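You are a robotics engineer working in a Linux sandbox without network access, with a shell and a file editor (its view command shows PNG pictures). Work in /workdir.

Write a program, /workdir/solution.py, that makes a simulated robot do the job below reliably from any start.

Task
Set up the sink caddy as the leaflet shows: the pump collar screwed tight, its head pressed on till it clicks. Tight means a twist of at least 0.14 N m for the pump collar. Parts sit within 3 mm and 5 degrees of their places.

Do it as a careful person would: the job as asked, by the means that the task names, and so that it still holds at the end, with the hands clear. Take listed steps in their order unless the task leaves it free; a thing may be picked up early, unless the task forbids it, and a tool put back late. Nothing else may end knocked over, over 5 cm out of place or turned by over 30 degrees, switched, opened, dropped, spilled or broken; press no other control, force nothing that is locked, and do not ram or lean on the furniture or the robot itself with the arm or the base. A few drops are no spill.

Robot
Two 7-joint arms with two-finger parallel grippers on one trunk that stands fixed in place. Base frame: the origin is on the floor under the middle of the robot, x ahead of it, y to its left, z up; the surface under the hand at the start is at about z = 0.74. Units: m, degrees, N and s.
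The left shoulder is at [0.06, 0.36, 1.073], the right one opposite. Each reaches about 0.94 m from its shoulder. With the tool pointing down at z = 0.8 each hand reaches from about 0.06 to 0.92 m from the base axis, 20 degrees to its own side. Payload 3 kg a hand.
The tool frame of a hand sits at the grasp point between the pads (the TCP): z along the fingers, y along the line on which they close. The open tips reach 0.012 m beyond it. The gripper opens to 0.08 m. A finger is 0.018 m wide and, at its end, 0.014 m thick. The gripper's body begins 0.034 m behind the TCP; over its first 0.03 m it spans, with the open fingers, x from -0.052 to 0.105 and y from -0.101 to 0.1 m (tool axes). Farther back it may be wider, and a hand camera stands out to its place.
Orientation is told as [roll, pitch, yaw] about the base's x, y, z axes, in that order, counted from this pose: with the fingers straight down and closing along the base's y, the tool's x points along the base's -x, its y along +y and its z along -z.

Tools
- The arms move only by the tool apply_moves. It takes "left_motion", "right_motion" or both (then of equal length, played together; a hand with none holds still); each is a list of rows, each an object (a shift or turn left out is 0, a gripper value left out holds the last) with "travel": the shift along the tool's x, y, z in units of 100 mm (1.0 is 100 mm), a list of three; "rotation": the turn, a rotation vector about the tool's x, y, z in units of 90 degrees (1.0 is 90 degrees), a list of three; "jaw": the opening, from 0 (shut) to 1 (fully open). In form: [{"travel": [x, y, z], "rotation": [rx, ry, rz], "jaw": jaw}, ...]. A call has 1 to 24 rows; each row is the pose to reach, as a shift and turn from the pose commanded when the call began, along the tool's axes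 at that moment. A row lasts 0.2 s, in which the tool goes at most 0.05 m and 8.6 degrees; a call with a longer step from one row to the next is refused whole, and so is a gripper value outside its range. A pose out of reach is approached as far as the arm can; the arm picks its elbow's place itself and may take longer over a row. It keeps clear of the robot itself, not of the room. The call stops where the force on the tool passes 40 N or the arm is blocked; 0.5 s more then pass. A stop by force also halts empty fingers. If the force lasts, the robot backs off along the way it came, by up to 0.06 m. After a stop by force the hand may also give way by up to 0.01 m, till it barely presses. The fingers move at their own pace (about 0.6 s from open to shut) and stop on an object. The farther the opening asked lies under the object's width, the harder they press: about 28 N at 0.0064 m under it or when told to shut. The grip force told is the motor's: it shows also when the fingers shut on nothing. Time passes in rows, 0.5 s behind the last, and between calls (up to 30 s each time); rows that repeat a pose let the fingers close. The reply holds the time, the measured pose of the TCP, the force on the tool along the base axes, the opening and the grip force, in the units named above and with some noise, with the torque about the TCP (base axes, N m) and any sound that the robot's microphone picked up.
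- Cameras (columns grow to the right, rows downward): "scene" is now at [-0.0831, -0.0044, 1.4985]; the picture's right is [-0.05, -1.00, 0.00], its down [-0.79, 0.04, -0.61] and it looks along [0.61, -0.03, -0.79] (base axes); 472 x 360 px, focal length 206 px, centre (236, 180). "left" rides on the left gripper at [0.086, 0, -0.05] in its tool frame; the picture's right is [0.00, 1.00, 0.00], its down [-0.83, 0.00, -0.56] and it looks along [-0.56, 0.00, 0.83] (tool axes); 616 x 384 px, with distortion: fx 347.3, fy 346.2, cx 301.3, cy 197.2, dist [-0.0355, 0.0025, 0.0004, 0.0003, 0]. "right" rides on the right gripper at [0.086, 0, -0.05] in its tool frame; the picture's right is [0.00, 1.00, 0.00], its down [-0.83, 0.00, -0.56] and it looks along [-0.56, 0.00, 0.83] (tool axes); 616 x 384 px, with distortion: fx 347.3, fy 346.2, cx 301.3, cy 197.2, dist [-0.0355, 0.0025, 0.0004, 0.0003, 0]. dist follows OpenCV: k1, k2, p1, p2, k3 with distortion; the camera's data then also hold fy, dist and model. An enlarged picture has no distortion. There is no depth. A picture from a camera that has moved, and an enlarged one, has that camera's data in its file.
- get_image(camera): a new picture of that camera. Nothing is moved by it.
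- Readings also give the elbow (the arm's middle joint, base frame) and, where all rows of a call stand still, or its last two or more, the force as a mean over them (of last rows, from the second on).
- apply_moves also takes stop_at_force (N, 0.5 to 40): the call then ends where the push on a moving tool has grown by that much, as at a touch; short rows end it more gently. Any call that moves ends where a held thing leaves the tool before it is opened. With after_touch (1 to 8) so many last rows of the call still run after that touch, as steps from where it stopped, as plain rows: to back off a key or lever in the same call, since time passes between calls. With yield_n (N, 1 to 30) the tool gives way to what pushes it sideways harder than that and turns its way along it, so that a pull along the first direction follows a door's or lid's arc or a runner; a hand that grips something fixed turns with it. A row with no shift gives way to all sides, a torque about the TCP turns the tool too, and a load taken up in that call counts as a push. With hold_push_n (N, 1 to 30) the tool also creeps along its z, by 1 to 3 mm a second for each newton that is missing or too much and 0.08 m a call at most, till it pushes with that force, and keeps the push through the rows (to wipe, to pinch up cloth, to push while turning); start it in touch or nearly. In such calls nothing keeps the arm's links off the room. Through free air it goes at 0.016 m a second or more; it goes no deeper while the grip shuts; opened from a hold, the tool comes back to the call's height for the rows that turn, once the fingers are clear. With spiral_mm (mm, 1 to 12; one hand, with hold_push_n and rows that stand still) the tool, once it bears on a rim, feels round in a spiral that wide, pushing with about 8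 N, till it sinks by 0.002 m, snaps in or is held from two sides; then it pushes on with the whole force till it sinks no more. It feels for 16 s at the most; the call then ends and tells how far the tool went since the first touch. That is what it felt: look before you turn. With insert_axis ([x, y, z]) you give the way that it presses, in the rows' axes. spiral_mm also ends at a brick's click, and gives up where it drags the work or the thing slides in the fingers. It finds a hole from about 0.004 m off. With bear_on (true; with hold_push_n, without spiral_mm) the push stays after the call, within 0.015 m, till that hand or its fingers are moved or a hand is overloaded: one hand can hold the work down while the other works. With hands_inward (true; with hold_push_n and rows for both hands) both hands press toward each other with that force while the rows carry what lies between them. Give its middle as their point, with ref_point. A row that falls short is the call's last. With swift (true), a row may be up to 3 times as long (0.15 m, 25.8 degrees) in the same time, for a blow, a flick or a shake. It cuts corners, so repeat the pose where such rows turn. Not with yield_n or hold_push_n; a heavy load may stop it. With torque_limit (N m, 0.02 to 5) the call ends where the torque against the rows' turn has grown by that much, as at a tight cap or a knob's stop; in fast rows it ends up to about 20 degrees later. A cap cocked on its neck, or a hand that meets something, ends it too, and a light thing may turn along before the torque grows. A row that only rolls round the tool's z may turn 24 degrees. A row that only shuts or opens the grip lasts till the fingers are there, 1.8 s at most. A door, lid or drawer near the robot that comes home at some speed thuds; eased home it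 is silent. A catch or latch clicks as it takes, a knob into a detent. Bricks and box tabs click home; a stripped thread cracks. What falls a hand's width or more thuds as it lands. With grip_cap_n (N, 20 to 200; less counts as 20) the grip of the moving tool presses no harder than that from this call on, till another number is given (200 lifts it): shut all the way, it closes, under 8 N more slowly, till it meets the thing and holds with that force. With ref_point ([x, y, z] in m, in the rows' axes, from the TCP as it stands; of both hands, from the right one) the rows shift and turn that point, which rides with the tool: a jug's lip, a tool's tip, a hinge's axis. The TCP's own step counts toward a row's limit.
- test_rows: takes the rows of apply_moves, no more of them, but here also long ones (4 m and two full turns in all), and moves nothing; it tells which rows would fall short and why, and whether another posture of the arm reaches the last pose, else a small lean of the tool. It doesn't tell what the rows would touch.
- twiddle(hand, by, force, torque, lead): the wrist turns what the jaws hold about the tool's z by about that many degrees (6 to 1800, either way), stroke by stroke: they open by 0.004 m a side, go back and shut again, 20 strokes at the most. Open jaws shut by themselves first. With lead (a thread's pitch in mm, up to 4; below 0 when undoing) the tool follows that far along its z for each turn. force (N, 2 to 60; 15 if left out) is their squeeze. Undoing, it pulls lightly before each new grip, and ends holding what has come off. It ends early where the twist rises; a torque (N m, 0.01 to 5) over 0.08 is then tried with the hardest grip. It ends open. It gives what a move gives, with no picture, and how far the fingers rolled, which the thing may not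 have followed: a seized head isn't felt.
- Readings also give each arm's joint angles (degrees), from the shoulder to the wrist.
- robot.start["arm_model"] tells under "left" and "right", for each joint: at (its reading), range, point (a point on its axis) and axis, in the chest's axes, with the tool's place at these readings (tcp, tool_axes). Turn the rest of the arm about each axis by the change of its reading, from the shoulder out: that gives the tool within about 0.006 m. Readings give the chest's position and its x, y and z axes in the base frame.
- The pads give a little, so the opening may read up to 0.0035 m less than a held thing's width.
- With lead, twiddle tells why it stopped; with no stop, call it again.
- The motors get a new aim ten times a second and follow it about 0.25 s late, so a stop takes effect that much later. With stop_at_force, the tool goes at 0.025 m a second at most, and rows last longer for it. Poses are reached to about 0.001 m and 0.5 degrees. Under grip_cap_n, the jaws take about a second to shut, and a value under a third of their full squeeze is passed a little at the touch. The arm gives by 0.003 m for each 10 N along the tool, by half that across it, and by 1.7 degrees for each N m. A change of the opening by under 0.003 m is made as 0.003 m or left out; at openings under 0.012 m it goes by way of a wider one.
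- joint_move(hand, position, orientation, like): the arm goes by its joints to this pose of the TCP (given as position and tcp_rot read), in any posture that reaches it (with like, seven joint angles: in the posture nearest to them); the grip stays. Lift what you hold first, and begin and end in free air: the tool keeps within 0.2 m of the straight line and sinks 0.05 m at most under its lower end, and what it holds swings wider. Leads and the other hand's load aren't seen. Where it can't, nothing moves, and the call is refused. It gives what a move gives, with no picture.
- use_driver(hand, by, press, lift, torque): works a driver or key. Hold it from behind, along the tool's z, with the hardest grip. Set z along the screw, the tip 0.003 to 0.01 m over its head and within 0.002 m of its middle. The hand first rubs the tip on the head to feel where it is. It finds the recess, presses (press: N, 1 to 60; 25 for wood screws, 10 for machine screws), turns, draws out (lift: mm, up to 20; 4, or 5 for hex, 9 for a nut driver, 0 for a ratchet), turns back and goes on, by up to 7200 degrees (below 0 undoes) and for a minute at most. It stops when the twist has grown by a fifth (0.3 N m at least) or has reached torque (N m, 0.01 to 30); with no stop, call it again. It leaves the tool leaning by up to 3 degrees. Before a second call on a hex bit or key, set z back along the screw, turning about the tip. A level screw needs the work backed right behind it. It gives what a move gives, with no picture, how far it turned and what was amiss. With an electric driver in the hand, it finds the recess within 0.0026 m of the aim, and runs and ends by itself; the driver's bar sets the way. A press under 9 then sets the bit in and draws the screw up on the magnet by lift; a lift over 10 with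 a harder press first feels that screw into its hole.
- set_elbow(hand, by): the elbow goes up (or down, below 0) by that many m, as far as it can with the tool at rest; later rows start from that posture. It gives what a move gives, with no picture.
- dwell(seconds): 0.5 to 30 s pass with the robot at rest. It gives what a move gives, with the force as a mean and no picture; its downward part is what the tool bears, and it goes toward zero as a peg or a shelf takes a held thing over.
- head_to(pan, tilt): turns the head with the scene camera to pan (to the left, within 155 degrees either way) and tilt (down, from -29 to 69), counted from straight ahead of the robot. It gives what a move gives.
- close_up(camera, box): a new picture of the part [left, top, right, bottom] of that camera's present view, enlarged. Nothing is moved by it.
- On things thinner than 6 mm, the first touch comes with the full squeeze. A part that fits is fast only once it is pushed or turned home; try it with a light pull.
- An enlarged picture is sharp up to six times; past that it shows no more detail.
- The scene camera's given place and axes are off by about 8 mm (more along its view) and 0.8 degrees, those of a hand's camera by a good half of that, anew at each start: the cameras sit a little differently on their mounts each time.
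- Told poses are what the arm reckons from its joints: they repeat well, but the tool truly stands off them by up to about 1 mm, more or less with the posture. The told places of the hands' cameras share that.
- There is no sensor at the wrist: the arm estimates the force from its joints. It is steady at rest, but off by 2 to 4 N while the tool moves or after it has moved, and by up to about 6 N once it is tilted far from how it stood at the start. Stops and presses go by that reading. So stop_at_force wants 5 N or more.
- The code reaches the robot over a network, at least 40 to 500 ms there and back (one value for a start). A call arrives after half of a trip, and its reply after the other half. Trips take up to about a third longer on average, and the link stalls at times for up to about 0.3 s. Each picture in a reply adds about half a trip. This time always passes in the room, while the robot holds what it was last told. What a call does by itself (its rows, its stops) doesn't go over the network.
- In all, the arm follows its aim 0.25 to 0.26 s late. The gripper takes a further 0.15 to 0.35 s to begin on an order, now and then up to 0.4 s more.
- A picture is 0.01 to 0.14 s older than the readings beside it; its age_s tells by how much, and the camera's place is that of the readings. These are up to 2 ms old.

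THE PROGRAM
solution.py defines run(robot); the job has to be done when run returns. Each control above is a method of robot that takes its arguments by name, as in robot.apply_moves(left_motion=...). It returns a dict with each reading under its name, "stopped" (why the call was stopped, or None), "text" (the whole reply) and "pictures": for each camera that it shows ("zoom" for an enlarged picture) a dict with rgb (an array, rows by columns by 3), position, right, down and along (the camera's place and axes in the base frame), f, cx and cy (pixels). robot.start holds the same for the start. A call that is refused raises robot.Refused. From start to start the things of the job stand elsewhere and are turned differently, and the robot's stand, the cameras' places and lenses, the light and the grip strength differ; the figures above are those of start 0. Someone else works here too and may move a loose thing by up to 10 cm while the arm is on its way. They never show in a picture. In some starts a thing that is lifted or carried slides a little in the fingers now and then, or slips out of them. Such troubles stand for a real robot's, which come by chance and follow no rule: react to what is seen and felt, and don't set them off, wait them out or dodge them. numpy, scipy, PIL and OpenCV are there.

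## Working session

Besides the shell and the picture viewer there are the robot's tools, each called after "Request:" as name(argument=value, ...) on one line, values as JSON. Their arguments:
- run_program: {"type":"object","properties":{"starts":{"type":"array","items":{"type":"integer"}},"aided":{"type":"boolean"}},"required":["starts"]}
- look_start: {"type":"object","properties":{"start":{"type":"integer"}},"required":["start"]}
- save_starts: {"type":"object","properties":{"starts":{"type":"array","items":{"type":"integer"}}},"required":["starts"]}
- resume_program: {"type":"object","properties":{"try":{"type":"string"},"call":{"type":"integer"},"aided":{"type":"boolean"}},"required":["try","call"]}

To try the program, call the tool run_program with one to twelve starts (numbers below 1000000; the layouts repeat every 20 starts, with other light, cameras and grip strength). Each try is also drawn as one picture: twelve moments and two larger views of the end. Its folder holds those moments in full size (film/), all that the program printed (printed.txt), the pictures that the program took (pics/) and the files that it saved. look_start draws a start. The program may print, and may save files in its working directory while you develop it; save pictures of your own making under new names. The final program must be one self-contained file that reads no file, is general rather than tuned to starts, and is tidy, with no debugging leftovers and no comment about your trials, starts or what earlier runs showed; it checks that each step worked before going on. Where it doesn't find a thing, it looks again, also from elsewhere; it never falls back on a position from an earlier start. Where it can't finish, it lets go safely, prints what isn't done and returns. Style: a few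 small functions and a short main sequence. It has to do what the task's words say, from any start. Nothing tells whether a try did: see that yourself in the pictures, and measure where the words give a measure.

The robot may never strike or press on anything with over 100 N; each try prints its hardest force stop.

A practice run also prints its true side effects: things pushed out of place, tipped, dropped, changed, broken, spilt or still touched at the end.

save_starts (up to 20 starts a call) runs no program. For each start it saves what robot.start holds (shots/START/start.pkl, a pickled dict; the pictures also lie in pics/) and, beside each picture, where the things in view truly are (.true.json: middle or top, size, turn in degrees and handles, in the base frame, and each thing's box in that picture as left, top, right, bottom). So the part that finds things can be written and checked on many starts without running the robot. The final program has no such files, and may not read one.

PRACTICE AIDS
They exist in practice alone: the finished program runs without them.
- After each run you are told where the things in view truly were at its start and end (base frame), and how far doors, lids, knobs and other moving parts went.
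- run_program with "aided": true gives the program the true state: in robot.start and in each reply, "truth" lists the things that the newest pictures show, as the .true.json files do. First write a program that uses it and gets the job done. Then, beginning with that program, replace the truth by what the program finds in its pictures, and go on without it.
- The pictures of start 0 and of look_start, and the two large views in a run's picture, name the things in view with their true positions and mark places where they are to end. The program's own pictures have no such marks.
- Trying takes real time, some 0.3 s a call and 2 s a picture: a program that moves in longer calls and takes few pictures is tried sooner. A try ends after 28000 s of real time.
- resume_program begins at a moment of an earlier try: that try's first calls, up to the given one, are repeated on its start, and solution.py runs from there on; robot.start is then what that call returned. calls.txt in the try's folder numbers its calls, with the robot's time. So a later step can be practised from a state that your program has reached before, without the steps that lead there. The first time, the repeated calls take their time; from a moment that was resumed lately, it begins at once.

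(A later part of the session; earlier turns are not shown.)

```bash
cd /workdir; ls; ls src dev bak; cat build.sh; wc -l src/*; cat dev/ed.py
```

```text
__pycache__
bak
build.sh
dev
m.png
pics
runs
shots
solution.py
src
start0
bak:
src1
src2
src3
src4
src5
src6

dev:
all_scene.png
basic.py
cache
carry.py
collect1.py
collect2.py
ed.py
fake.py
hooks.py
kin.py
leaf.png
lg.sh
lib.py
m.png
m2.png
m_board.png
m_bottle.png
m_collar.png
m_cup.png
m_grid.png
m_head.png
m_rail.png
m_scourer.png
models0.py
mont.py
o1.txt
o2.txt
p1.py
p10.py
p11.py
p12.py
p13.py
p14.py
p15.py
p16.py
p2.py
p3.py
p4.py
p5.py
p6.py
p7.py
p8.py
p9.py
parts.png
ref.py
scores.py
slides.py
t1.py
t10.py
t11.py
t12.py
t13.py
t14.py
t15.py
t16.py
t17.py
t18.py
t19.py
t2.py
t20.py
t21.py
t22.py
t3.py
t30.py
t31.py
t32.py
t33.py
t34.py
t35.py
t36.py
t37.py
t38.py
t39.py
t4.py
t40.py
t41.py
t42.py
t43.py
t44.py
t45.py
t46.py
t47.py
t47b.py
t48.py
t49.py
t5.py
t50.py
t51.py
t52.py
t53.py
t54.py
t55.py
t56.py
t6.py
t7.py
t8.py
t9.py
tune.py
util.py

src:
a_geometry.py
b_models.py
c_vision.py
d_arms.py
e_finding.py
f_planning.py
g_looking.py
h_actions.py
z_main.py
#!/bin/sh
cd /workdir
if [ "$1" = final ]; then cat src/[a-z]_*.py > solution.py; else cat src/[a-y]_*.py ${1:-src/z_main.py} dev/hooks.py > solution.py; fi
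python3 -m py_compile solution.py
   277 src/a_geometry.py
    60 src/b_models.py
   259 src/c_vision.py
   336 src/d_arms.py
   131 src/e_finding.py
   317 src/f_planning.py
   199 src/g_looking.py
   315 src/h_actions.py
    89 src/z_main.py
  1983 total
def sub(f,a,b,n=1):
    f='/workdir/src/'+f; s=open(f).read(); assert a in s,(f,a); open(f,'w').write(s.replace(a,b) if n==0 else s.replace(a,b,n))
def cut(f,a,b,new):
    f='/workdir/src/'+f; s=open(f).read(); i=s.index(a); j=s.index(b,i) if b else len(s); open(f,'w').write(s[:i]+new+s[j:])
A,B,C,D,E,F,G,H,Zm='a_geometry.py b_models.py c_vision.py d_arms.py e_finding.py f_planning.py g_looking.py h_actions.py z_main.py'.split()
```

```bash
cd /workdir; cat src/a_geometry.py src/b_models.py
```

```text
"""Set up the sink caddy as its leaflet shows.

Every thing is a small solid model.  The models are found in the pictures by colour and outline, and the same models
serve to plan grasps and paths that touch nothing else.  Lengths are in metres (model sizes in mm), angles in degrees.
"""
import warnings
from collections import Counter, namedtuple
from contextlib import suppress
from functools import lru_cache
from itertools import product

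import cv2
import numpy as np
from numpy.linalg import inv, norm
from scipy.sparse.csgraph import dijkstra
from scipy.spatial.transform import Rotation

X, Y, Z = np.eye(3)
TABLE_Z = 0.74
RANDOM = np.random.default_rng(0)


class Trouble(Exception):
    """A step did not work."""


class NoWay(Trouble):
    """An arm cannot get where it is wanted."""


class Refusal(Trouble):
    """The robot would not do what it was asked."""


MISHAPS = (Trouble, ArithmeticError, LookupError, ValueError, cv2.error)     # the others may come of a bad picture


def in_batches(size, function, *stacks):
    """The function of the stacks, worked out for a few of their entries at a time."""
    return np.concatenate([function(*[stack[k:k + size] for stack in stacks]) for k in range(0, max(len(stacks[0]), 1), size)])


# ------------------------------------------------------------------ poses (4 x 4 matrices, or stacks of them)

def pose(place=(0, 0, 0), turn=(0, 0, 0)):
    """The pose with this place and this rotation vector."""
    place, turn = np.broadcast_arrays(np.array(place, float), np.array(turn, float))
    T = np.tile(np.eye(4), place.shape[:-1] + (1, 1))
    T[..., :3, :3] = Rotation.from_rotvec(np.radians(turn).reshape(-1, 3)).as_matrix().reshape(place.shape + (3,))
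    T[..., :3, 3] = place
    return T


def turned(axis, angles):
    return pose(turn=np.multiply.outer(angles, axis))


def frame(place, z, y):
    """The pose at this place whose z axis is z and whose y axis is as near to y as can be."""
    z = unit(z)
    x = unit(np.cross(y, z))
    T = pose(np.asarray(place) + 0 * x)
    T[..., :3, :3] = np.stack(np.broadcast_arrays(x, np.cross(z, x), z), -1)
    return T


def circle(count):
    angles = (np.arange(count) + 0.5) * 2 * np.pi / count
    return np.c_[np.cos(angles), np.sin(angles), 0 * angles]


def unit(v):
    return v / np.maximum(norm(v, axis=-1, keepdims=True), 1e-12)


def turn_of(T):
    R = T[..., :3, :3]
    return Rotation.from_matrix(R.reshape(-1, 3, 3)).as_rotvec(degrees=True).reshape(R.shape[:-1])


def carry(T, points):
    return points @ np.swapaxes(T[..., :3, :3], -1, -2) + T[..., None, :3, 3]


def every(*stacks):
    """All products of one pose from each stack."""
    out = np.eye(4)[None]
    for stack in stacks:
        out = (out[:, None] @ np.reshape(stack, (1, -1, 4, 4))).reshape(-1, 4, 4)
    return out


def between(A, B, shares):
    """Poses on the straight way from A to B."""
    step = inv(A) @ B
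    return A @ pose(np.outer(shares, step[:3, 3]), np.outer(shares, turn_of(step)))


def gap(A, B):
    """Distance and angle between two poses."""
    step = inv(A) @ B
    return norm(step[..., :3, 3], axis=-1), norm(turn_of(step), axis=-1)


def lean(T):
    return np.degrees(np.arccos(np.clip(T[..., 2, 2], -1, 1)))


# ------------------------------------------------------------------ solid models

# Colours as log(red / green), log(green / blue) and log brightness, less the table's, and the tolerances of these.
COLOURS = {"white": (-0.11, -0.22, 0.1, 0.06, 0.08, 0.45), "black": (-0.05, -0.2, -1.3, 0.15, 0.2, 0.45),
           "slate": (-0.14, -0.28, -0.75, 0.06, 0.08, 0.5), "steel": (-0.12, -0.24, -0.1, 0.07, 0.1, 0.6),
           "amber": (0.42, 0.38, -0.85, 0.15, 0.25, 0.5), "pink": (0.42, -0.11, -0.35, 0.12, 0.1, 0.5),
           "maroon": (0.42, -0.17, -0.95, 0.15, 0.1, 0.45), "walnut": (0.11, -0.05, -0.6, 0.07, 0.1, 0.35),
           "wood": (0.09, 0.15, -0.35, 0.06, 0.11, 0.45), "bristle": (-0.03, 0.05, -0.3, 0.05, 0.08, 0.5),
           "paper": (-0.11, -0.24, 0.05, 0.06, 0.08, 0.4), "chrome": (-0.03, -0.08, -0.3, 0.17, 0.28, 0.9),
           "table": (0, 0, 0, 0.05, 0.07, 0.45), None: (9, 9, 9, 1, 1, 1)}
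VIEWS = np.array([(np.sqrt(1 - z * z) * np.cos(2.4 * k), np.sqrt(1 - z * z) * np.sin(2.4 * k), z)
                  for k, z in enumerate(np.linspace(-1, 1, 150))], np.float32)


def box(low, high, colour=None, bevel=0.0, at=np.eye(4)):
    low, high = np.array([low, high]) / 1000
    return dict(T=at @ pose((low + high) / 2), half=(high - low) / 2, slope=0.0, round=False,
                bevel=bevel / 1000, colour=colour)


def rod(a, b, radius, colour=None, bevel=0.0, end_radius=None):
    """A cylinder or cone from a to b; a bare number stands for that height on the z axis."""
    a, b = [np.array(p if np.ndim(p) else (0, 0, p)) / 1000 for p in (a, b)]
    ra, rb, length = radius / 1000, (end_radius or radius) / 1000, norm(b - a)
    return dict(T=frame((a + b) / 2, b - a, (0.3, 0.8, 0.5)), half=np.array([ra + rb, ra + rb, length]) / 2,
                slope=(rb - ra) / length, round=True, bevel=bevel / 1000, colour=colour)


def lathe(profile, colour):
    """Cones along the z axis through these (height, radius) points."""
    return [rod(z0, z1, r0, colour, end_radius=r1) for (z0, r0), (z1, r1) in zip(profile, profile[1:])]


class Shape:
    """Boxes and rods joined, less the cuts, which are open upward.  Pieces without a colour have no outline."""

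    def __init__(self, solids, cuts=(), gleams=False):
        self.gleams = gleams        # whether its chrome shows streaks of light along its z axis
        self.pieces, self.solids = list(solids) + list(cuts), len(solids)
        T, half, self.slope, self.round, self.bevel = [
            np.array([p[key] for p in self.pieces], np.float32) for key in ("T", "half", "slope", "round", "bevel")]
        self.into, self.core = inv(T)[:, :3].transpose(1, 0, 2), (half - self.bevel[:, None]).T
        corners = carry(T, half[:, None] * (np.indices((2, 2, 2)).reshape(3, -1).T * 2 - 1))[:self.solids]
        self.low, self.high = corners.min((0, 1)), corners.max((0, 1))
        self.middle, self.radius = (self.low + self.high) / 2, norm(self.high - self.low) / 2
        self.memo = {}

    def piece_distances(self, points):
        local = self.into[..., :3] @ points.reshape(-1, 3).T.astype(np.float32) + self.into[..., 3:]
        q = np.abs(local) - self.core[..., None]
        k = self.round > 0
        radii = self.core[0, k, None] + self.slope[k, None] * np.clip(local[2, k], -self.core[2, k, None], self.core[2, k, None])
        q[0, k] = np.hypot(local[0, k], local[1, k]) - radii
        q[1, k] = -1
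        q[2, self.solids:] = -local[2, self.solids:] - self.core[2, self.solids:, None]
        return np.sqrt((np.maximum(q, 0) ** 2).sum(0)) + np.minimum(q.max(0), 0) - self.bevel[:, None]

    def distance(self, points):
        """Signed distance of points from the surface."""
        def of(some):
            d = self.piece_distances(some)
            return np.maximum(d[:self.solids].min(0), -d[self.solids:].min(0, initial=1))
        return in_batches(20000, of, points.reshape(-1, 3)).reshape(points.shape[:-1])

    def normals(self, points):
        return unit(np.stack([self.distance(points + e) - self.distance(points - e) for e in np.eye(3) * 2e-4], -1))

    def surface(self, step):
        """Points all over the surface, about a step apart."""
        if step not in self.memo:
            axes = [np.linspace(a - 0.6 * step, b + 0.6 * step, int((b - a) / step) + 3) for a, b in zip(self.low, self.high)]
            points = np.stack(np.meshgrid(*axes), -1).reshape(-1, 3)
            points = points[np.abs(self.distance(points) - 0.45 * step) < 0.6 * step]
            for _ in range(4):
                points = points - self.normals(points) * self.distance(points)[:, None]
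            self.memo[step] = points[np.abs(self.distance(points)) < 5e-4].astype(np.float32)
        return self.memo[step]

    def skeleton(self):
        """Points, tangents and radii of the lines round which the outline can run."""
        if "skeleton" not in self.memo:
            step, lines = max(0.0015, self.radius / 50), []
            for piece in filter(lambda piece: piece["colour"], self.pieces):
                T, bevel = piece["T"], piece["bevel"]
                for points, tangents, radii in piece_lines(piece["half"] - bevel, piece["slope"], piece["round"], step):
                    lines.append(np.c_[carry(T, points), (tangents + 0 * points) @ T[:3, :3].T, radii + bevel + 0 * points[:, 0]])
            lines = np.vstack(lines)
            ring = carry(frame(lines[:, :3], lines[:, 3:6], (0.3, 0.8, 0.5)), circle(24) * 5e-4)
            inside = (self.distance(ring) < 0).mean(1)
            self.memo["skeleton"] = lines[(lines[:, 6] > 0) | (np.abs(inside - 0.5) > 0.07) & (np.abs(inside - 0.5) < 0.45)]
        lines = self.memo["skeleton"]
        return lines[:, :3], lines[:, 3:6], lines[:, 6:]

    def in_line(self, points, eye):
        """Whether the shape comes near any line from a point to the eye."""
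        rays = unit(eye - points)
        return (norm(np.cross(self.middle - points, rays), axis=1) < self.radius).any()

    def blocks(self, points, eye, depth=2e-4):
        """Whether the shape stands between each point and the eye."""
        rays = unit(eye - points)
        middle = ((self.middle - points) * rays).sum(1)
        first = np.maximum(middle - self.radius, 0.001)
        last = np.minimum(middle + self.radius, norm(eye - points, axis=1))
        near = (last > first) & (norm(points + middle[:, None] * rays - self.middle, axis=1) < self.radius)
        along = first[near, None] + (last - first)[near, None] * np.linspace(0, 1, 28) ** 2
        hit = np.zeros(len(points), bool)
        hit[near] = self.distance(points[near, None] + along[..., None] * rays[near, None]).min(1, initial=1) < -depth
        return hit

    def outline(self, eye):
        """Points and tangents of the edges and the silhouette that are seen from the eye."""
        points, tangents, radii = self.skeleton()
        out, thick = unit(np.cross(tangents, eye - points)) * radii, radii[:, 0] > 0
        points, tangents = np.r_[points + out, (points - out)[thick]], np.r_[tangents, tangents[thick]]
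        keep = (np.abs(self.distance(points)) < 2e-4) & (norm(np.cross(tangents, unit(eye - points)), axis=1) > 0.3)
        points, tangents = points[keep], tangents[keep]
        keep = ~self.blocks(points, eye)
        return points[keep], tangents[keep]

    def hulls(self):
        """Sets of points that enclose the solid pieces; of a slab that others may lie on, only the sides."""
        corners, rims = np.indices((2, 2, 2)).reshape(3, -1).T * 2 - 1, np.r_[circle(12) + Z, circle(12) - Z]
        for piece in self.pieces[:self.solids]:
            if piece["colour"] == "walnut":
                for side in (X, -X, Y, -Y):
                    face = corners[corners @ side > 0] * piece["half"]
                    yield carry(piece["T"], np.r_[face + 0.003 * side, face - 0.004 * side])
            else:
                yield carry(piece["T"], (rims if piece["round"] else corners) * (piece["half"] + 0.001 + piece["half"].max() / 50))

    def skin(self):
        """Points of the surface in no order, each with its colour, that colour's tolerance and its normal."""
        if "skin" not in self.memo:
            points = RANDOM.permutation(self.surface(max(0.0015, self.radius / 25)))
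            colours = [COLOURS[self.pieces[k]["colour"]] for k in np.abs(self.piece_distances(points)).argmin(0)]
            self.memo["skin"] = np.c_[points, colours, self.normals(points)]
        return self.memo["skin"]

    def templates(self, views):
        """A table with, at least for these VIEWS, samples of the outline (point, tangent) and of the skin."""
        table, skin = self.memo.setdefault("templates", np.zeros((len(VIEWS), 96, 15), np.float32)), self.skin()
        for view in np.unique(views[table[views, 0, -1] == 0]):
            eye = self.middle + 0.45 * VIEWS[view]
            facing = skin[skin[:, 9:] @ VIEWS[view] > RANDOM.uniform(0.2, 1, len(skin))][:250]
            facing = facing[~self.blocks(facing[:, :3], eye)]
            gleams = facing[np.isclose(facing[:, 3:9], COLOURS["chrome"]).all(1) & (np.abs(facing[:, 11]) < 0.1), :3][:50 * self.gleams]
            lines = np.r_[np.hstack(self.outline(eye)), np.c_[gleams, 0 * gleams + Z]]
            table[view] = np.c_[np.resize(RANDOM.permutation(lines), (96, 6)), np.resize(facing[:, :9], (96, 9))] + 1e-9
        return table


def piece_lines(core, slope, is_round, step):
    """The edges of a box, or the rims and the axis of a rod, as (points, tangents, radii)."""
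    def span(half):
        count = int(2 * half / step)
        return (np.arange(count) + 0.5) / max(count, 1) * 2 * half - half

    if is_round:
        yield np.outer(span(core[2]), Z), Z, core[0] + slope * span(core[2])
        for z in (-core[2], core[2]):
            radius = core[0] + slope * z
            spokes = circle(int(2 * np.pi * radius / step) + 6)
            yield spokes * radius + z * Z, np.cross(Z, spokes), 0.0
    else:
        for axis in range(3):
            for signs in ((0, 1, 1), (0, 1, -1), (0, -1, 1), (0, -1, -1)):
                yield np.outer(span(core[axis]), np.eye(3)[axis]) + core * np.roll(signs, axis), np.eye(3)[axis], 0.0



# ------------------------------------------------------------------ the things (origins at the bottom middle)

PALM = Shape([box((-20, -102, -70), (20, 102, -34), bevel=3), box((-26, -103, -125), (26, 103, -60), bevel=5),
              box((-53, -17, -80), (-20, 17, -43)), box((71, -14, -81), (109, 14, -46), bevel=8),
              rod((25, 0, -93), (85, 0, -68), 8), rod(-150, -100, 45), box((-40, -89, -150), (40, 89, -107), bevel=10)])
FINGER = Shape([box((-9, 0, -8), (9, 14.5, 12)), box((-10, 5, -22), (10, 21, -8)), box((-11, 10, -36), (11, 26, -20))])

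TIPS = Shape([box((8, 49.5 * side - 2.25 + 2.25 * side, -6), (9, 49.5 * side + 2.25 + 2.25 * side, 9.5), "white") for side in (-1, 1)]
             + [box((7, 44 * side - 5.5, -6), (8, 44 * side + 5.5, 9.5), "black") for side in (-1, 1)])


@lru_cache
def sponge(thick=1.0, wide=1.0):
    """The scourer, squeezed to these shares of its thickness and width."""
    return Shape([box((a * thick, -34 * wide, 0), (b * thick, 34 * wide, 90), colour, 2.3 * min(thick, wide))
                  for a, b, colour in ((-15, 7.5, "pink"), (7.5, 15, "maroon"))])


SHEET = pose((0, -0.0965, 0), (-30, 0, 0))
RAIL_PATH = [(x * side, 0, z) for side in (-1, 1) for x, z in ((90, 0), (90, 116), (87.3, 126), (80, 133.3), (70, 136))[::-side]]
SHAPES = {
    "mast": Shape([rod((-120, 0, 700), (-120, 0, 1450), 45), rod((-110, 0, 1400), (-110, 0, 1600), 100)]),
    "unseen low": Shape([box((250, -800, 740), (1200, 700, 890))]),
    "unseen high": Shape([box((700, -400, 740), (1200, 300, 1010))]),
    "leaflet": Shape([box((-210, 0, 0), (210, 2, 306), "paper", at=SHEET), box((-208, -20, 0), (208, 95, 110)),
                      box((-208, 2, 20), (208, 30, 300), at=SHEET), box((-208, 30, 0), (208, 95, 250))]),
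    "board": Shape([box((-200, -90, 0), (200, 90, 12), "walnut", 1), rod((60, 30, 12), (60, 30, 98), 11.5, "wood")]
                   + [box((x - 12, 58, 12), (x + 12, 82, 31), "wood") for x in (-170, 10)], [rod((60, 30, 80), (60, 30, 98), 8, "black")]),
    "caddy": Shape([box((-125, -65, 0), (125, 65, 34), "slate")],
                   [box((-106, -37, 14), (-54, 15, 34), "slate"), box((-20.3, -56.3, 14), (20.3, 34.3, 34), "slate"),
                    rod((80, -11, 14), (80, -11, 34), 28, "slate")] + [rod((x, 50, 14), (x, 50, 34), 4.55, "slate") for x in (-90, 90)]),
    "bottle": Shape([box((-25, -25, 0), (25, 25, 85), "amber", 4), rod(84, 99, 12, "amber")], [rod(85, 99, 8.7, "black")]),
    "collar": Shape(lathe([(-70.8, 3.1), (-18, 3.1), (-10.3, 7), (1, 7)], "white")
                    + [rod(0, 17.5, 16.5, "black"), rod(17, 29.5, 6.8, "black"), rod(29, 40.2, 4, "black")]),
    "head": Shape([rod(0, 20.5, 12.4, "chrome"), rod(20.5, 22, 12.4, "steel", end_radius=11), box((-3.8, -42.3, 13), (3.8, -10, 20.3), "steel", 1.3)], gleams=True),
    "grid": Shape([box((-19, -44, 0), (19, 44, 5), "white")] + [box((-19, y - 1.5, 0), (19, y + 1.5, 42), "white") for y in (-42.5, 42.5)],
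                  [box((-12, y - 2, 1), (12, y + 2, 5), "black") for y in range(-30, 31, 12)]),
    "scourer": sponge(),
    "cup": Shape([rod(0, 38, 27, "white")], [rod(5, 38, 23.8, "white")]),
    "brush": Shape(lathe([(0, 21.5), (28, 19.5)], "bristle")
                   + lathe([(28, 20), (31, 21.2), (38, 21.3), (43, 11), (56, 15), (68, 14.8), (76, 8.7)], "wood")),
    "rail": Shape([rod(a, b, 4, "chrome") for a, b in zip(RAIL_PATH, RAIL_PATH[1:])]),
}

STANDING, ON_SIDE, UPENDED = [(0, 0, 0)], [(90, 0, 0), (-90, 0, 0), (0, 90, 0), (0, -90, 0)], [(180, 0, 0)]
FURNITURE, UNSEEN = ("caddy", "board", "leaflet"), ("unseen low", "unseen high")

# The colour by which each thing is sought, and the ways it may rest (as rotation vectors; the likelier, the more often).
SOUGHT = {"caddy": ("slate", STANDING), "board": ("walnut", STANDING), "leaflet": ("paper", STANDING),
          "rail": ("chrome", ON_SIDE[:1]), "scourer": ("pink", 3 * STANDING + ON_SIDE), "bottle": ("amber", STANDING + ON_SIDE[:1]),
          "cup": ("white", 3 * STANDING + ON_SIDE[:1] + UPENDED), "grid": ("white", 8 * STANDING + ON_SIDE + UPENDED),
          "brush": ("wood", STANDING + ON_SIDE[:1]), "collar": ("black", ON_SIDE[:1]),
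          "head": ("steel", 4 * STANDING + [(9, 90, 9), (9, -90, -9)] + UPENDED)}
RAIL_STAND = pose((-0.08, 0.07, 0.012))      # where the board holds the rail


def middle_of(name, T):
    return carry(T, SHAPES[name].middle[None])[..., 0, :]
```

```bash
cd /workdir; cat src/c_vision.py src/e_finding.py
```

```text
# ------------------------------------------------------------------ pictures

LOGARITHMS = np.log(np.arange(256, dtype=np.float32) + 15)
OPPONENTS = np.array([(1, -1, 0), (0, 1, -1), (1 / 3, 1 / 3, 1 / 3)], np.float32)


class Slack:
    """A small unknown shift and turn of a pose, with the size to be expected of it."""

    def __init__(self, spread, base=np.eye(4)):
        self.spread, self.offset, self.base, self.T = np.array(spread, float), np.zeros(6), base, base

    def add(self, step):
        self.offset = self.offset + step
        self.T = pose(self.offset[:3], self.offset[3:]) @ self.base


FIXED = (1e-6,) * 6
LOOSE = (0.02, 0.02, 0.02, 20, 20, 20)
LEVEL = (0.02, 0.02, 0.0005, 0.1, 0.1, 20)
MOUNT = (0.01, 0.01, 0.01, 1, 1, 1)
DRIFT = (0.001, 0.001, 0.001, 0.08, 0.08, 0.08)


class Mount(Slack):
    """How a camera sits on its hand, and what the table looks like in it."""
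    table_colour = np.zeros(3, np.float32)


class Picture:
    """A picture from a hand's camera, with the solids (shape, pose) of the robot that may hide something in it.

    The hand stands off its told pose by a drift that differs with the arm's posture.
    """

    def __init__(self, data, tool, mount, drift, screens=()):
        self.data, self.tool, self.mount, self.drift, self.screens = data, tool, mount, drift, list(screens)
        self.focal = np.float32([data["f"], data.get("fy", data["f"])])
        self.centre = np.float32([data["cx"], data["cy"]]) - 0.5
        self.bend = np.float32(data.get("dist", (0, 0)))
        self.size = np.array(data["rgb"].shape[1::-1])
        self.cover(())

    @property
    def camera(self):
        return self.tool @ self.drift.T @ self.mount.T

    def from_hand(self):
        """The same picture with the tool's frame for a world."""
        return Picture(self.data, np.eye(4), self.mount, Slack(FIXED))

    def pixels(self, points):
        seen = carry(inv(self.camera).astype(np.float32), points.reshape(-1, 3).astype(np.float32))
        return self.project(*seen.T).reshape(points.shape[:-1] + (2,))

    def project(self, x, y, z):
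        x, y = x / np.maximum(z, 1e-3), y / np.maximum(z, 1e-3)
        square = np.minimum(x * x + y * y, 4)
        bend = 1 + square * (self.bend[0] + self.bend[1] * square)
        return np.stack([x * bend * self.focal[0] + self.centre[0], y * bend * self.focal[1] + self.centre[1]], -1)

    def shows(self, points, border=3):
        pixels = self.pixels(points)
        return ((pixels > border) & (pixels < self.size - 1 - border)).all(-1)

    def pixel_size(self, point):
        return max(carry(inv(self.camera), point)[0, 2], 0.03) / self.focal[0]

    def blurred(self, sigma):
        return cv2.GaussianBlur(cv2.LUT(self.data["rgb"], LOGARITHMS), (0, 0), max(sigma, 0.7))

    def colours(self, sigma):
        """The picture's colours as in COLOURS."""
        return cv2.transform(self.blurred(sigma), OPPONENTS) - self.mount.table_colour

    def edges(self, sigma):
        """The doubled directions of the edges, spread by sigma."""
        dx, dy = [cv2.Sobel(self.colours(0.7) * np.float32([2.5, 2, 1]), -1, k, 1 - k, scale=1 / 8) for k in (1, 0)]
        xx, yy, xy = [(a * b).sum(2) for a, b in ((dx, dx), (dy, dy), (dx, dy))]
        edges = np.dstack([yy - xx, -2 * xy]) * (self.mask / (xx + yy + 0.05 ** 2))[..., None]
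        return cv2.GaussianBlur(edges, (0, 0), sigma) * self.mask[..., None] * np.float32(min(np.hypot(1, sigma / 2), 2.3))

    def cover(self, solids):
        """Leave these solids and the robot out of the features from now on."""
        self.mask, self.layers = np.pad(np.ones(self.size[::-1] - 4, np.uint8), 2), {}
        for shape, T in self.screens + list(solids):
            for hull in shape.hulls():
                points = carry(T, hull)
                pixels = self.pixels(points[carry(inv(self.camera), points)[:, 2] > 0.01])
                if len(pixels) > 3:
                    cv2.fillConvexPoly(self.mask, cv2.convexHull(pixels.round().astype(np.int32)), 0)

    def features(self, kind, step, pixels):
        """The "edges" or "colours" at these pixels, blurred by step pixels, with the mask as a last channel."""
        if (kind, step) not in self.layers:
            layer = np.dstack([self.edges(step) if kind == "edges" else self.colours(step / 2), self.mask])
            self.layers[kind, step] = np.ascontiguousarray(layer[::step, ::step])
        return sample(self.layers[kind, step], pixels / np.float32(step))

    def hidden(self, points, others=()):
        return ~self.shows(points) | hidden(points, self.camera[:3, 3], self.screens + list(others))


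def hidden(points, eye, solids):
    out = np.zeros(len(points), bool)
    for shape, T in solids:
        if shape.in_line(carry(inv(T), points), carry(inv(T), eye)[0]):
            out |= shape.blocks(carry(inv(T), points), carry(inv(T), eye)[0], -0.0008)
    return out


def sample(layer, pixels):
    values = in_batches(30000, lambda rows: cv2.remap(layer, rows, None, cv2.INTER_LINEAR, borderMode=cv2.BORDER_REPLICATE),
                        pixels.reshape(-1, pixels.shape[-2], 2))
    return values.reshape(pixels.shape[:-1] + (-1,))


# ------------------------------------------------------------------ fitting a model's outline to the edges in pictures

def match_edges(picture, shape, T, reach, others):
    """For the outline's points: their places, the directions across, the offsets to the best edge and its strength."""
    eye = picture.camera[:3, 3]
    points, tangents = shape.outline(carry(inv(T), eye)[0])
    points, tangents = carry(T, points), tangents @ T[:3, :3].T
    seen = ~picture.hidden(points, others)
    if seen.sum() < 8:
        return np.zeros((0, 3)), np.zeros((0, 3)), np.zeros(0), np.zeros(0)
    points, tangents = points[seen], tangents[seen]
    pixel = picture.pixel_size(points.mean(0))
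    step, across = max(reach / 8, 0.6 * pixel, 0.00012), unit(np.cross(tangents, points - eye))
    offsets = np.arange(-int(reach / step) - 3, int(reach / step) + 4) * step
    strips = points[:, None, None] + offsets[:, None] * across[:, None, None] \
        + np.array([-2.5, 0, 2.5])[:, None, None] * step * tangents[:, None, None]
    strips = sample(picture.blurred(0.7 * step / pixel), picture.pixels(strips))
    slopes = strips[:, :, 2:] - strips[:, :, :-2]
    slopes = np.concatenate([slopes, 2 * (slopes - slopes.mean(-1, keepdims=True))], -1)
    sharp = np.maximum(norm(slopes.mean(1), axis=-1) - 0.7 * norm(slopes.std(1), axis=-1), 0)
    left, middle, right, offsets = sharp[:, :-2], sharp[:, 1:-1], sharp[:, 2:], offsets[2:-2]
    strength = middle ** 2 / (middle ** 2 + 0.09 ** 2) * ((middle >= left) & (middle >= right))
    best = np.arange(len(points)), (strength * np.exp(-0.7 * (offsets / offsets[-1]) ** 2)).argmax(1)
    fraction = 0.5 * (right - left)[best] / np.maximum((2 * middle - left - right)[best], 1e-6)
    return points, across, offsets[best[1]] + np.clip(fraction, -0.5, 0.5) * step, strength[best]


class Guess:
    """A model at a pose, the pictures that show it, and how far it may shift along and turn about the given axes."""

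    def __init__(self, shape, T, pictures, give=FIXED, axes=np.eye(4)):
        self.shape, self.T, self.pictures, self.slack, self.axes, self.score = shape, T, pictures, Slack(give), axes, 0.0

    @property
    def pivot(self):
        return frame(carry(self.T, self.shape.middle)[0], self.axes[:3, 2], self.axes[:3, 1])

    def equations(self, slacks, reach, others):
        """For each point of the outline: how the slacks move it, how far off its edge lies and how strong that is."""
        out = [np.zeros((0, 6 * len(slacks) + 2))]
        for picture in self.pictures:
            points, across, offsets, strengths = match_edges(picture, self.shape, self.T, reach, others)
            own, of_camera = levers(self.pivot, points, across), levers(picture.tool, points, -across)
            out.append(np.column_stack([own if slack is self.slack else of_camera * (slack in (picture.mount, picture.drift))
                                        for slack in slacks] + [offsets, strengths]))
        return np.vstack(out)


def adjust(guesses, others=(), reach=0.005, free=None):
    """Move the guesses till their outlines lie on the edges; each one's score tells how much of its outline does.

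    The slacks in free (if not given, the drifts of the pictures) are fitted too.
    """
    free = [picture.drift for guess in guesses for picture in guess.pictures] if free is None else free
    slacks, finest = [guess.slack for guess in guesses] + list(dict.fromkeys(free)), 0.0007
    spread = np.concatenate([slack.spread for slack in slacks])
    for reach in np.r_[reach, np.geomspace(reach, finest, 2 + int(2 * np.log2(reach / finest)))]:
        parts = [guess.equations(slacks, reach, list(others) + [(g.shape, g.T) for g in guesses if g is not guess]) for guess in guesses]
        rows, (offsets, strengths) = np.vstack(parts)[:, :-2], np.vstack(parts)[:, -2:].T
        step, pull = np.zeros(len(spread)), np.concatenate([slack.offset for slack in slacks]) / spread ** 2
        for scale in reach * np.array([0.7, 0.5, 0.35, 0.3]):
            weighted = rows.T * strengths / (1 + ((offsets - rows @ step) / scale) ** 2) ** 2 / (25 * scale ** 2)
            step = np.linalg.solve(weighted @ rows + np.diag(spread ** -2), weighted @ offsets - pull)
        for slack, shift in zip(slacks, step.reshape(-1, 6)):
            slack.add(shift)
        for guess, shift, part in zip(guesses, step.reshape(-1, 6), parts):
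            guess.T = guess.pivot @ pose(shift[:3], shift[3:]) @ inv(guess.pivot) @ guess.T
            guess.score = (part[:, -1] * np.exp(-((part[:, -2] - part[:, :-2] @ step) / 0.0008) ** 2)).sum() / (len(part) + 10)
    return guesses


def fit(shape, T, pictures, others=(), reach=0.005, give=LOOSE, free=None):
    """The pose and the score of a single guess, once it is adjusted."""
    guess, = adjust([Guess(shape, T, pictures, give)], others, reach, free)
    return guess.T, guess.score


def levers(axes, points, directions):
    """How far points move along the directions for each shift along and turn about the axes."""
    directions = directions @ axes[:3, :3]
    return np.c_[directions, np.radians(np.cross(carry(inv(axes), points), directions))]


# ------------------------------------------------------------------ searching for a model in pictures

def agreement(colours, wanted):
    """From 0 to 1, how well colours agree with the wanted ones, which come with their tolerances."""
    wanted = np.float32(wanted)
    misfit = sum(((colours[..., k] - wanted[..., k]) / wanted[..., k + 3]) ** 2 for k in range(3))
    return 1 / (1 + (misfit / 4) ** 2)


def likeness(shape, poses, pictures, blur, count=96):
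    """How well the model's outline and colours agree with the pictures, for each of the poses."""
    total, seen = np.zeros(len(poses)), np.zeros(len(poses))
    middles = (poses @ np.r_[shape.middle, 1])[:, :3]
    for picture in pictures:
        pixel = picture.pixel_size(np.median(middles, 0))
        shown = np.flatnonzero(picture.shows(middles, -shape.radius / pixel / 2))
        if not len(shown):
            continue
        T = (inv(picture.camera) @ poses[shown]).astype(np.float32)[:, :3]
        views = (np.einsum("nij,ni->nj", T[..., :3], T @ np.float32([*shape.middle, 1])) @ VIEWS.T).argmin(1)
        sampled = shape.templates(views)[views, :count].transpose(0, 2, 1)
        (x, y, z), (tx, ty, tz), skin = [(T[..., :3] @ sampled[:, k:k + 3] + T[..., 3:] * (k != 3)).transpose(1, 0, 2) for k in (0, 3, 6)]
        step = 2 ** round(np.log2(max(blur / pixel, 1)))
        edges = picture.features("edges", step, picture.project(x, y, z))
        colours = picture.features("colours", step, picture.project(*skin[..., ::2]))
        u, v = tx * z - x * tz, ty * z - y * tz
        along = (edges[..., 0] * (u * u - v * v) + edges[..., 1] * 2 * u * v) / (u * u + v * v + 1e-9)
        tint = agreement(colours, sampled[:, 9:, ::2].transpose(0, 2, 1)) - 0.5
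        total[shown] += along.mean(1) + 0.6 * (colours[..., 3] * tint).mean(1)
        seen[shown] += edges[..., 2].mean(1)
    return total / (seen + 0.5)


def search(shape, seeds, pictures, settle, doubt, blur, tilt):
    """The best few distinct poses that grow from the seeds; settle sets poses down on what lies under them."""
    first = in_batches(5000, lambda some: likeness(shape, some, pictures, blur, 16), seeds)
    poses = seeds[np.argsort(-first)[:len(seeds) // 8]]
    poses = poses[np.argsort(doubt(poses) - likeness(shape, poses, pictures, blur, 48))[:600]]
    poses = poses[distinct(shape, poses, 60)]
    for size in blur * np.geomspace(1, 0.25, 7):
        shifts = RANDOM.normal(size=(len(poses), 24, 6)) * RANDOM.uniform(0.2, 1.5, (len(poses), 24, 1)) * size
        shifts[:, 0] = 0
        middles = carry(poses, shape.middle[None])
        turns = np.degrees(shifts[..., 3:] / shape.radius) * (1.5 * tilt, 1.5 * tilt, 1.5)
        tries = settle((pose(middles + shifts[..., :3], turns) @ pose(-middles) @ poses[:, None]).reshape(-1, 4, 4))
        scores = (likeness(shape, tries, pictures, size, 64) - doubt(tries)).reshape(len(poses), -1)
        order = np.argsort(-scores.max(1))[:max(6, int(0.65 * len(poses)))]
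        poses = tries.reshape(len(poses), -1, 4, 4)[order, scores.argmax(1)[order]]
    return poses[distinct(shape, poses, 3)]


def distinct(shape, poses, count):
    """Numbers of the first poses that differ from all before them."""
    marks, left, out = carry(poses, shape.middle + np.r_[np.eye(3), -np.eye(3)] * (shape.high - shape.low) / 2), np.arange(len(poses)), []
    while len(left) and len(out) < count:
        out.append(left[0])
        left = left[norm(marks[left] - marks[left[0]], axis=-1).max(1) > 0.3 * shape.radius]
    return out


# ------------------------------------------------------------------ finding things

def grid_points(xs, ys, zs):
    return np.stack(np.meshgrid(np.arange(*xs), np.arange(*ys), zs, indexing="ij"), -1).astype(np.float32)


def colour_share(colour, points, pictures):
    """For each point, in how large a share of the pictures that show it it has this colour."""
    total, seen = 0, 0
    for picture in pictures:
        colours = picture.features("colours", 2, picture.pixels(points))
        total, seen = total + colours[..., 3] * agreement(colours, COLOURS[colour]), seen + colours[..., 3]
    return total / (seen + 0.5)


def note_table_colour(picture):
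    """Learn from a picture from above what the table looks like in this camera."""
    points = grid_points((0.42, 0.8, 0.01), (-0.6, 0.5, 0.01), [TABLE_Z]).reshape(-1, 3)
    colours = sample(picture.colours(1), picture.pixels(points[~picture.hidden(points)])[None])[0] + picture.mount.table_colour
    colours = colours[np.abs(colours[:, :2] - (0.19, 0.36)).max(1) < 0.12]
    picture.mount.table_colour = np.median(colours[colours[:, 2] > np.median(colours[:, 2]) - 0.1], 0) - np.float32(0.04 * Z)


def table_edge(pictures, outward, span, along, by_colour):
    """Where, within the span, the table ends in this direction at a straight edge."""
    offsets, slopes, steps = np.arange(*span, 0.002), np.linspace(-0.09, 0.09, 19), np.arange(*along, 0.01)
    way, places = X + Y - np.abs(outward), offsets[:, None, None] + slopes[:, None] * (steps - steps.mean())
    points, total = places[..., None] * np.abs(outward) + steps[:, None] * way + TABLE_Z * Z, 0
    for picture in pictures:
        pixels = picture.pixels(points)
        edges, (u, v) = picture.features("edges", 2, pixels), np.moveaxis(unit(picture.pixels(points + 0.001 * way) - pixels), -1, 0)
        total = total + edges[..., 0] * (u * u - v * v) + edges[..., 1] * 2 * u * v
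    if by_colour:
        inside, outside = [colour_share("table", points + step * outward, pictures) for step in (-0.02, 0.02)]
        total = total * (inside - outside + 0.1)
    return places[np.unravel_index(total.sum(-1).argmax(), places.shape[:2])]


def settler(world, name):
    """A function that sets poses of this thing down on the table, on the board, or on the caddy and into its pockets."""
    points = SHAPES[name].surface(SHAPES[name].radius / 5)
    slabs = [(slab, inv(world.poses[slab]).astype(np.float32)) for slab in ("board", "caddy") if slab in world.poses and name in PARTS]

    def settle(poses):
        placed = carry(poses.astype(np.float32), points)
        heights = placed[..., 2] - TABLE_Z
        for slab, into in slabs:
            local, half = carry(into, placed), SHAPES[slab].pieces[0]["half"]
            over = (np.abs(local[..., 0]) < half[0]) & (np.abs(local[..., 1]) < half[1])
            sunk = slab == "caddy" and SHAPES[slab].distance(local[over] * (X + Y) + 0.024 * Z) > -0.002
            heights[over] -= 2 * half[2] - 0.02 * sunk
        poses[:, 2, 3] -= heights.min(1)
        return poses
    return settle


def seeds_for(world, name, pictures, count=30000):
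    """Resting poses of the thing, strewn where the pictures have its colour."""
    shape, (colour, rests) = SHAPES[name], SOUGHT[name]
    step = max(0.005, shape.radius / 15)
    spots = grid_points((world.front, 1.1, step), (-0.8, world.wall, step), TABLE_Z + np.array([0.018, 0.03, 0.045, 0.065, 0.09]))
    spots = spots[remoteness(name, spots[:, :, 0]) < 0.25]
    weights = colour_share(colour, spots, pictures) * (world.distance(spots, UNSEEN + (name,), 0.004) > 0.003)
    weights = (weights.max(1) + 0.02).astype(float) ** 5 * np.exp(-20 * remoteness(name, spots[:, 0]))
    weights *= 1 + 30 * nearness(world, name, spots[:, 0])
    spots = spots[RANDOM.choice(len(spots), count, p=weights / weights.sum()), 0] + RANDOM.uniform(-0.5, 0.5, (count, 3)) * step
    skin = shape.skin()
    marks = RANDOM.choice(skin[np.isclose(skin[:, 3:9], COLOURS[colour]).all(1), :3], count)
    return pose(spots, np.outer(RANDOM.uniform(0, 360, count), Z)) @ pose(turn=rests)[RANDOM.integers(len(rests), size=count)] @ pose(-marks)


def remoteness(name, points):
    """How far points lie outside the arms' working area or, for the leaflet, the ground behind it."""
    return np.maximum(norm(points[..., :2] - ((0.85, 0) if name == "leaflet" else (0.55, 0.1)), axis=-1) - 0.38, 0)


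def nearness(world, name, points):
    """1 for points where the thing was last known to be, falling to 0 away from there."""
    return np.exp(-(norm(points[..., :2] - world.link.traces.get(name, 9 * X)[:2], axis=-1) / 0.12) ** 2)


def askew(name, poses, rests):
    """By what angle the thing at these poses is tipped from the nearest of these ways to rest."""
    ups = every(pose(turn=rests), PARTS[name].turns if name in PARTS else PLAIN)[:, 2, :3]
    return np.degrees(np.arccos((poses[:, 2, :3] @ ups.T).max(1).clip(-1, 1)))


def refine(world, name, T, pictures):
    """Fit a thing that is at rest; a part that nearly stands upright is tried as standing."""
    shape, others = SHAPES[name], world.solids(name)
    if name in FURNITURE:
        return fit(shape, T, pictures, others, 0.008, LEVEL, free=())
    T, score = fit(shape, T, pictures, others, 0.004, (0.004, 0.004, 0.002, 6, 6, 6))
    if lean(T) < 8:
        level = frame(carry(T, shape.middle)[0], Z, T[:3, 1]) @ pose(-shape.middle)
        level = level if name == "rail" else settler(world, name)(level[None])[0]
        if gap(T, level)[0] < 0.005:
            level, level_score = fit(shape, level, pictures, others, 0.002, LEVEL)
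            if level_score > score - 0.04:
                return level, level_score
    return T, score


def is_same(name, A, B):
    """Whether the thing takes up the same space at both poses."""
    return np.abs(SHAPES[name].distance(carry(inv(B) @ A, SHAPES[name].skin()[:300, :3]))).max() < 0.002 + 0.03 * SHAPES[name].radius


def find(world, name, pictures, guesses=()):
    """The likeliest pose of the thing, among the guesses and all others, and how well its outline fits the pictures."""
    shape, settle, large = SHAPES[name], settler(world, name), name in FURNITURE
    for picture in pictures:
        picture.cover(world.solids(name))

    def doubt(poses):
        middles, points = middle_of(name, poses), carry(poses, shape.skin()[:30, :3])
        overlap = np.maximum(-world.distance(points, UNSEEN + (name,), 0.001) - 0.002, 0).mean(1)
        overhang, near = np.maximum(world.front - middles[:, 0], 0), nearness(world, name, middles)
        tipped = lean(poses) * (name in ("cup", "grid", "head")) * (1 - near) / 1500
        propped = np.clip(askew(name, poses, SOUGHT[name][1]) - 8, 0, 20) * (name != "rail") / 170
        return 200 * (overlap + overhang) + tipped + propped + 1.5 * remoteness(name, middles) - 0.08 * near

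    found = search(shape, in_batches(1000, settle, seeds_for(world, name, pictures)), pictures, settle, doubt,
                   blur=max(0.004, shape.radius / 15), tilt=not large)
    poses, scores = map(np.array, zip(*[refine(world, name, T, pictures) for T in [*found, *guesses]]))
    best = (0.7 * scores + likeness(shape, poses, pictures, 0.003 if large else 0.001) - doubt(poses)).argmax()
    for picture in pictures:
        picture.cover(())
    return poses[best], scores[best]
```

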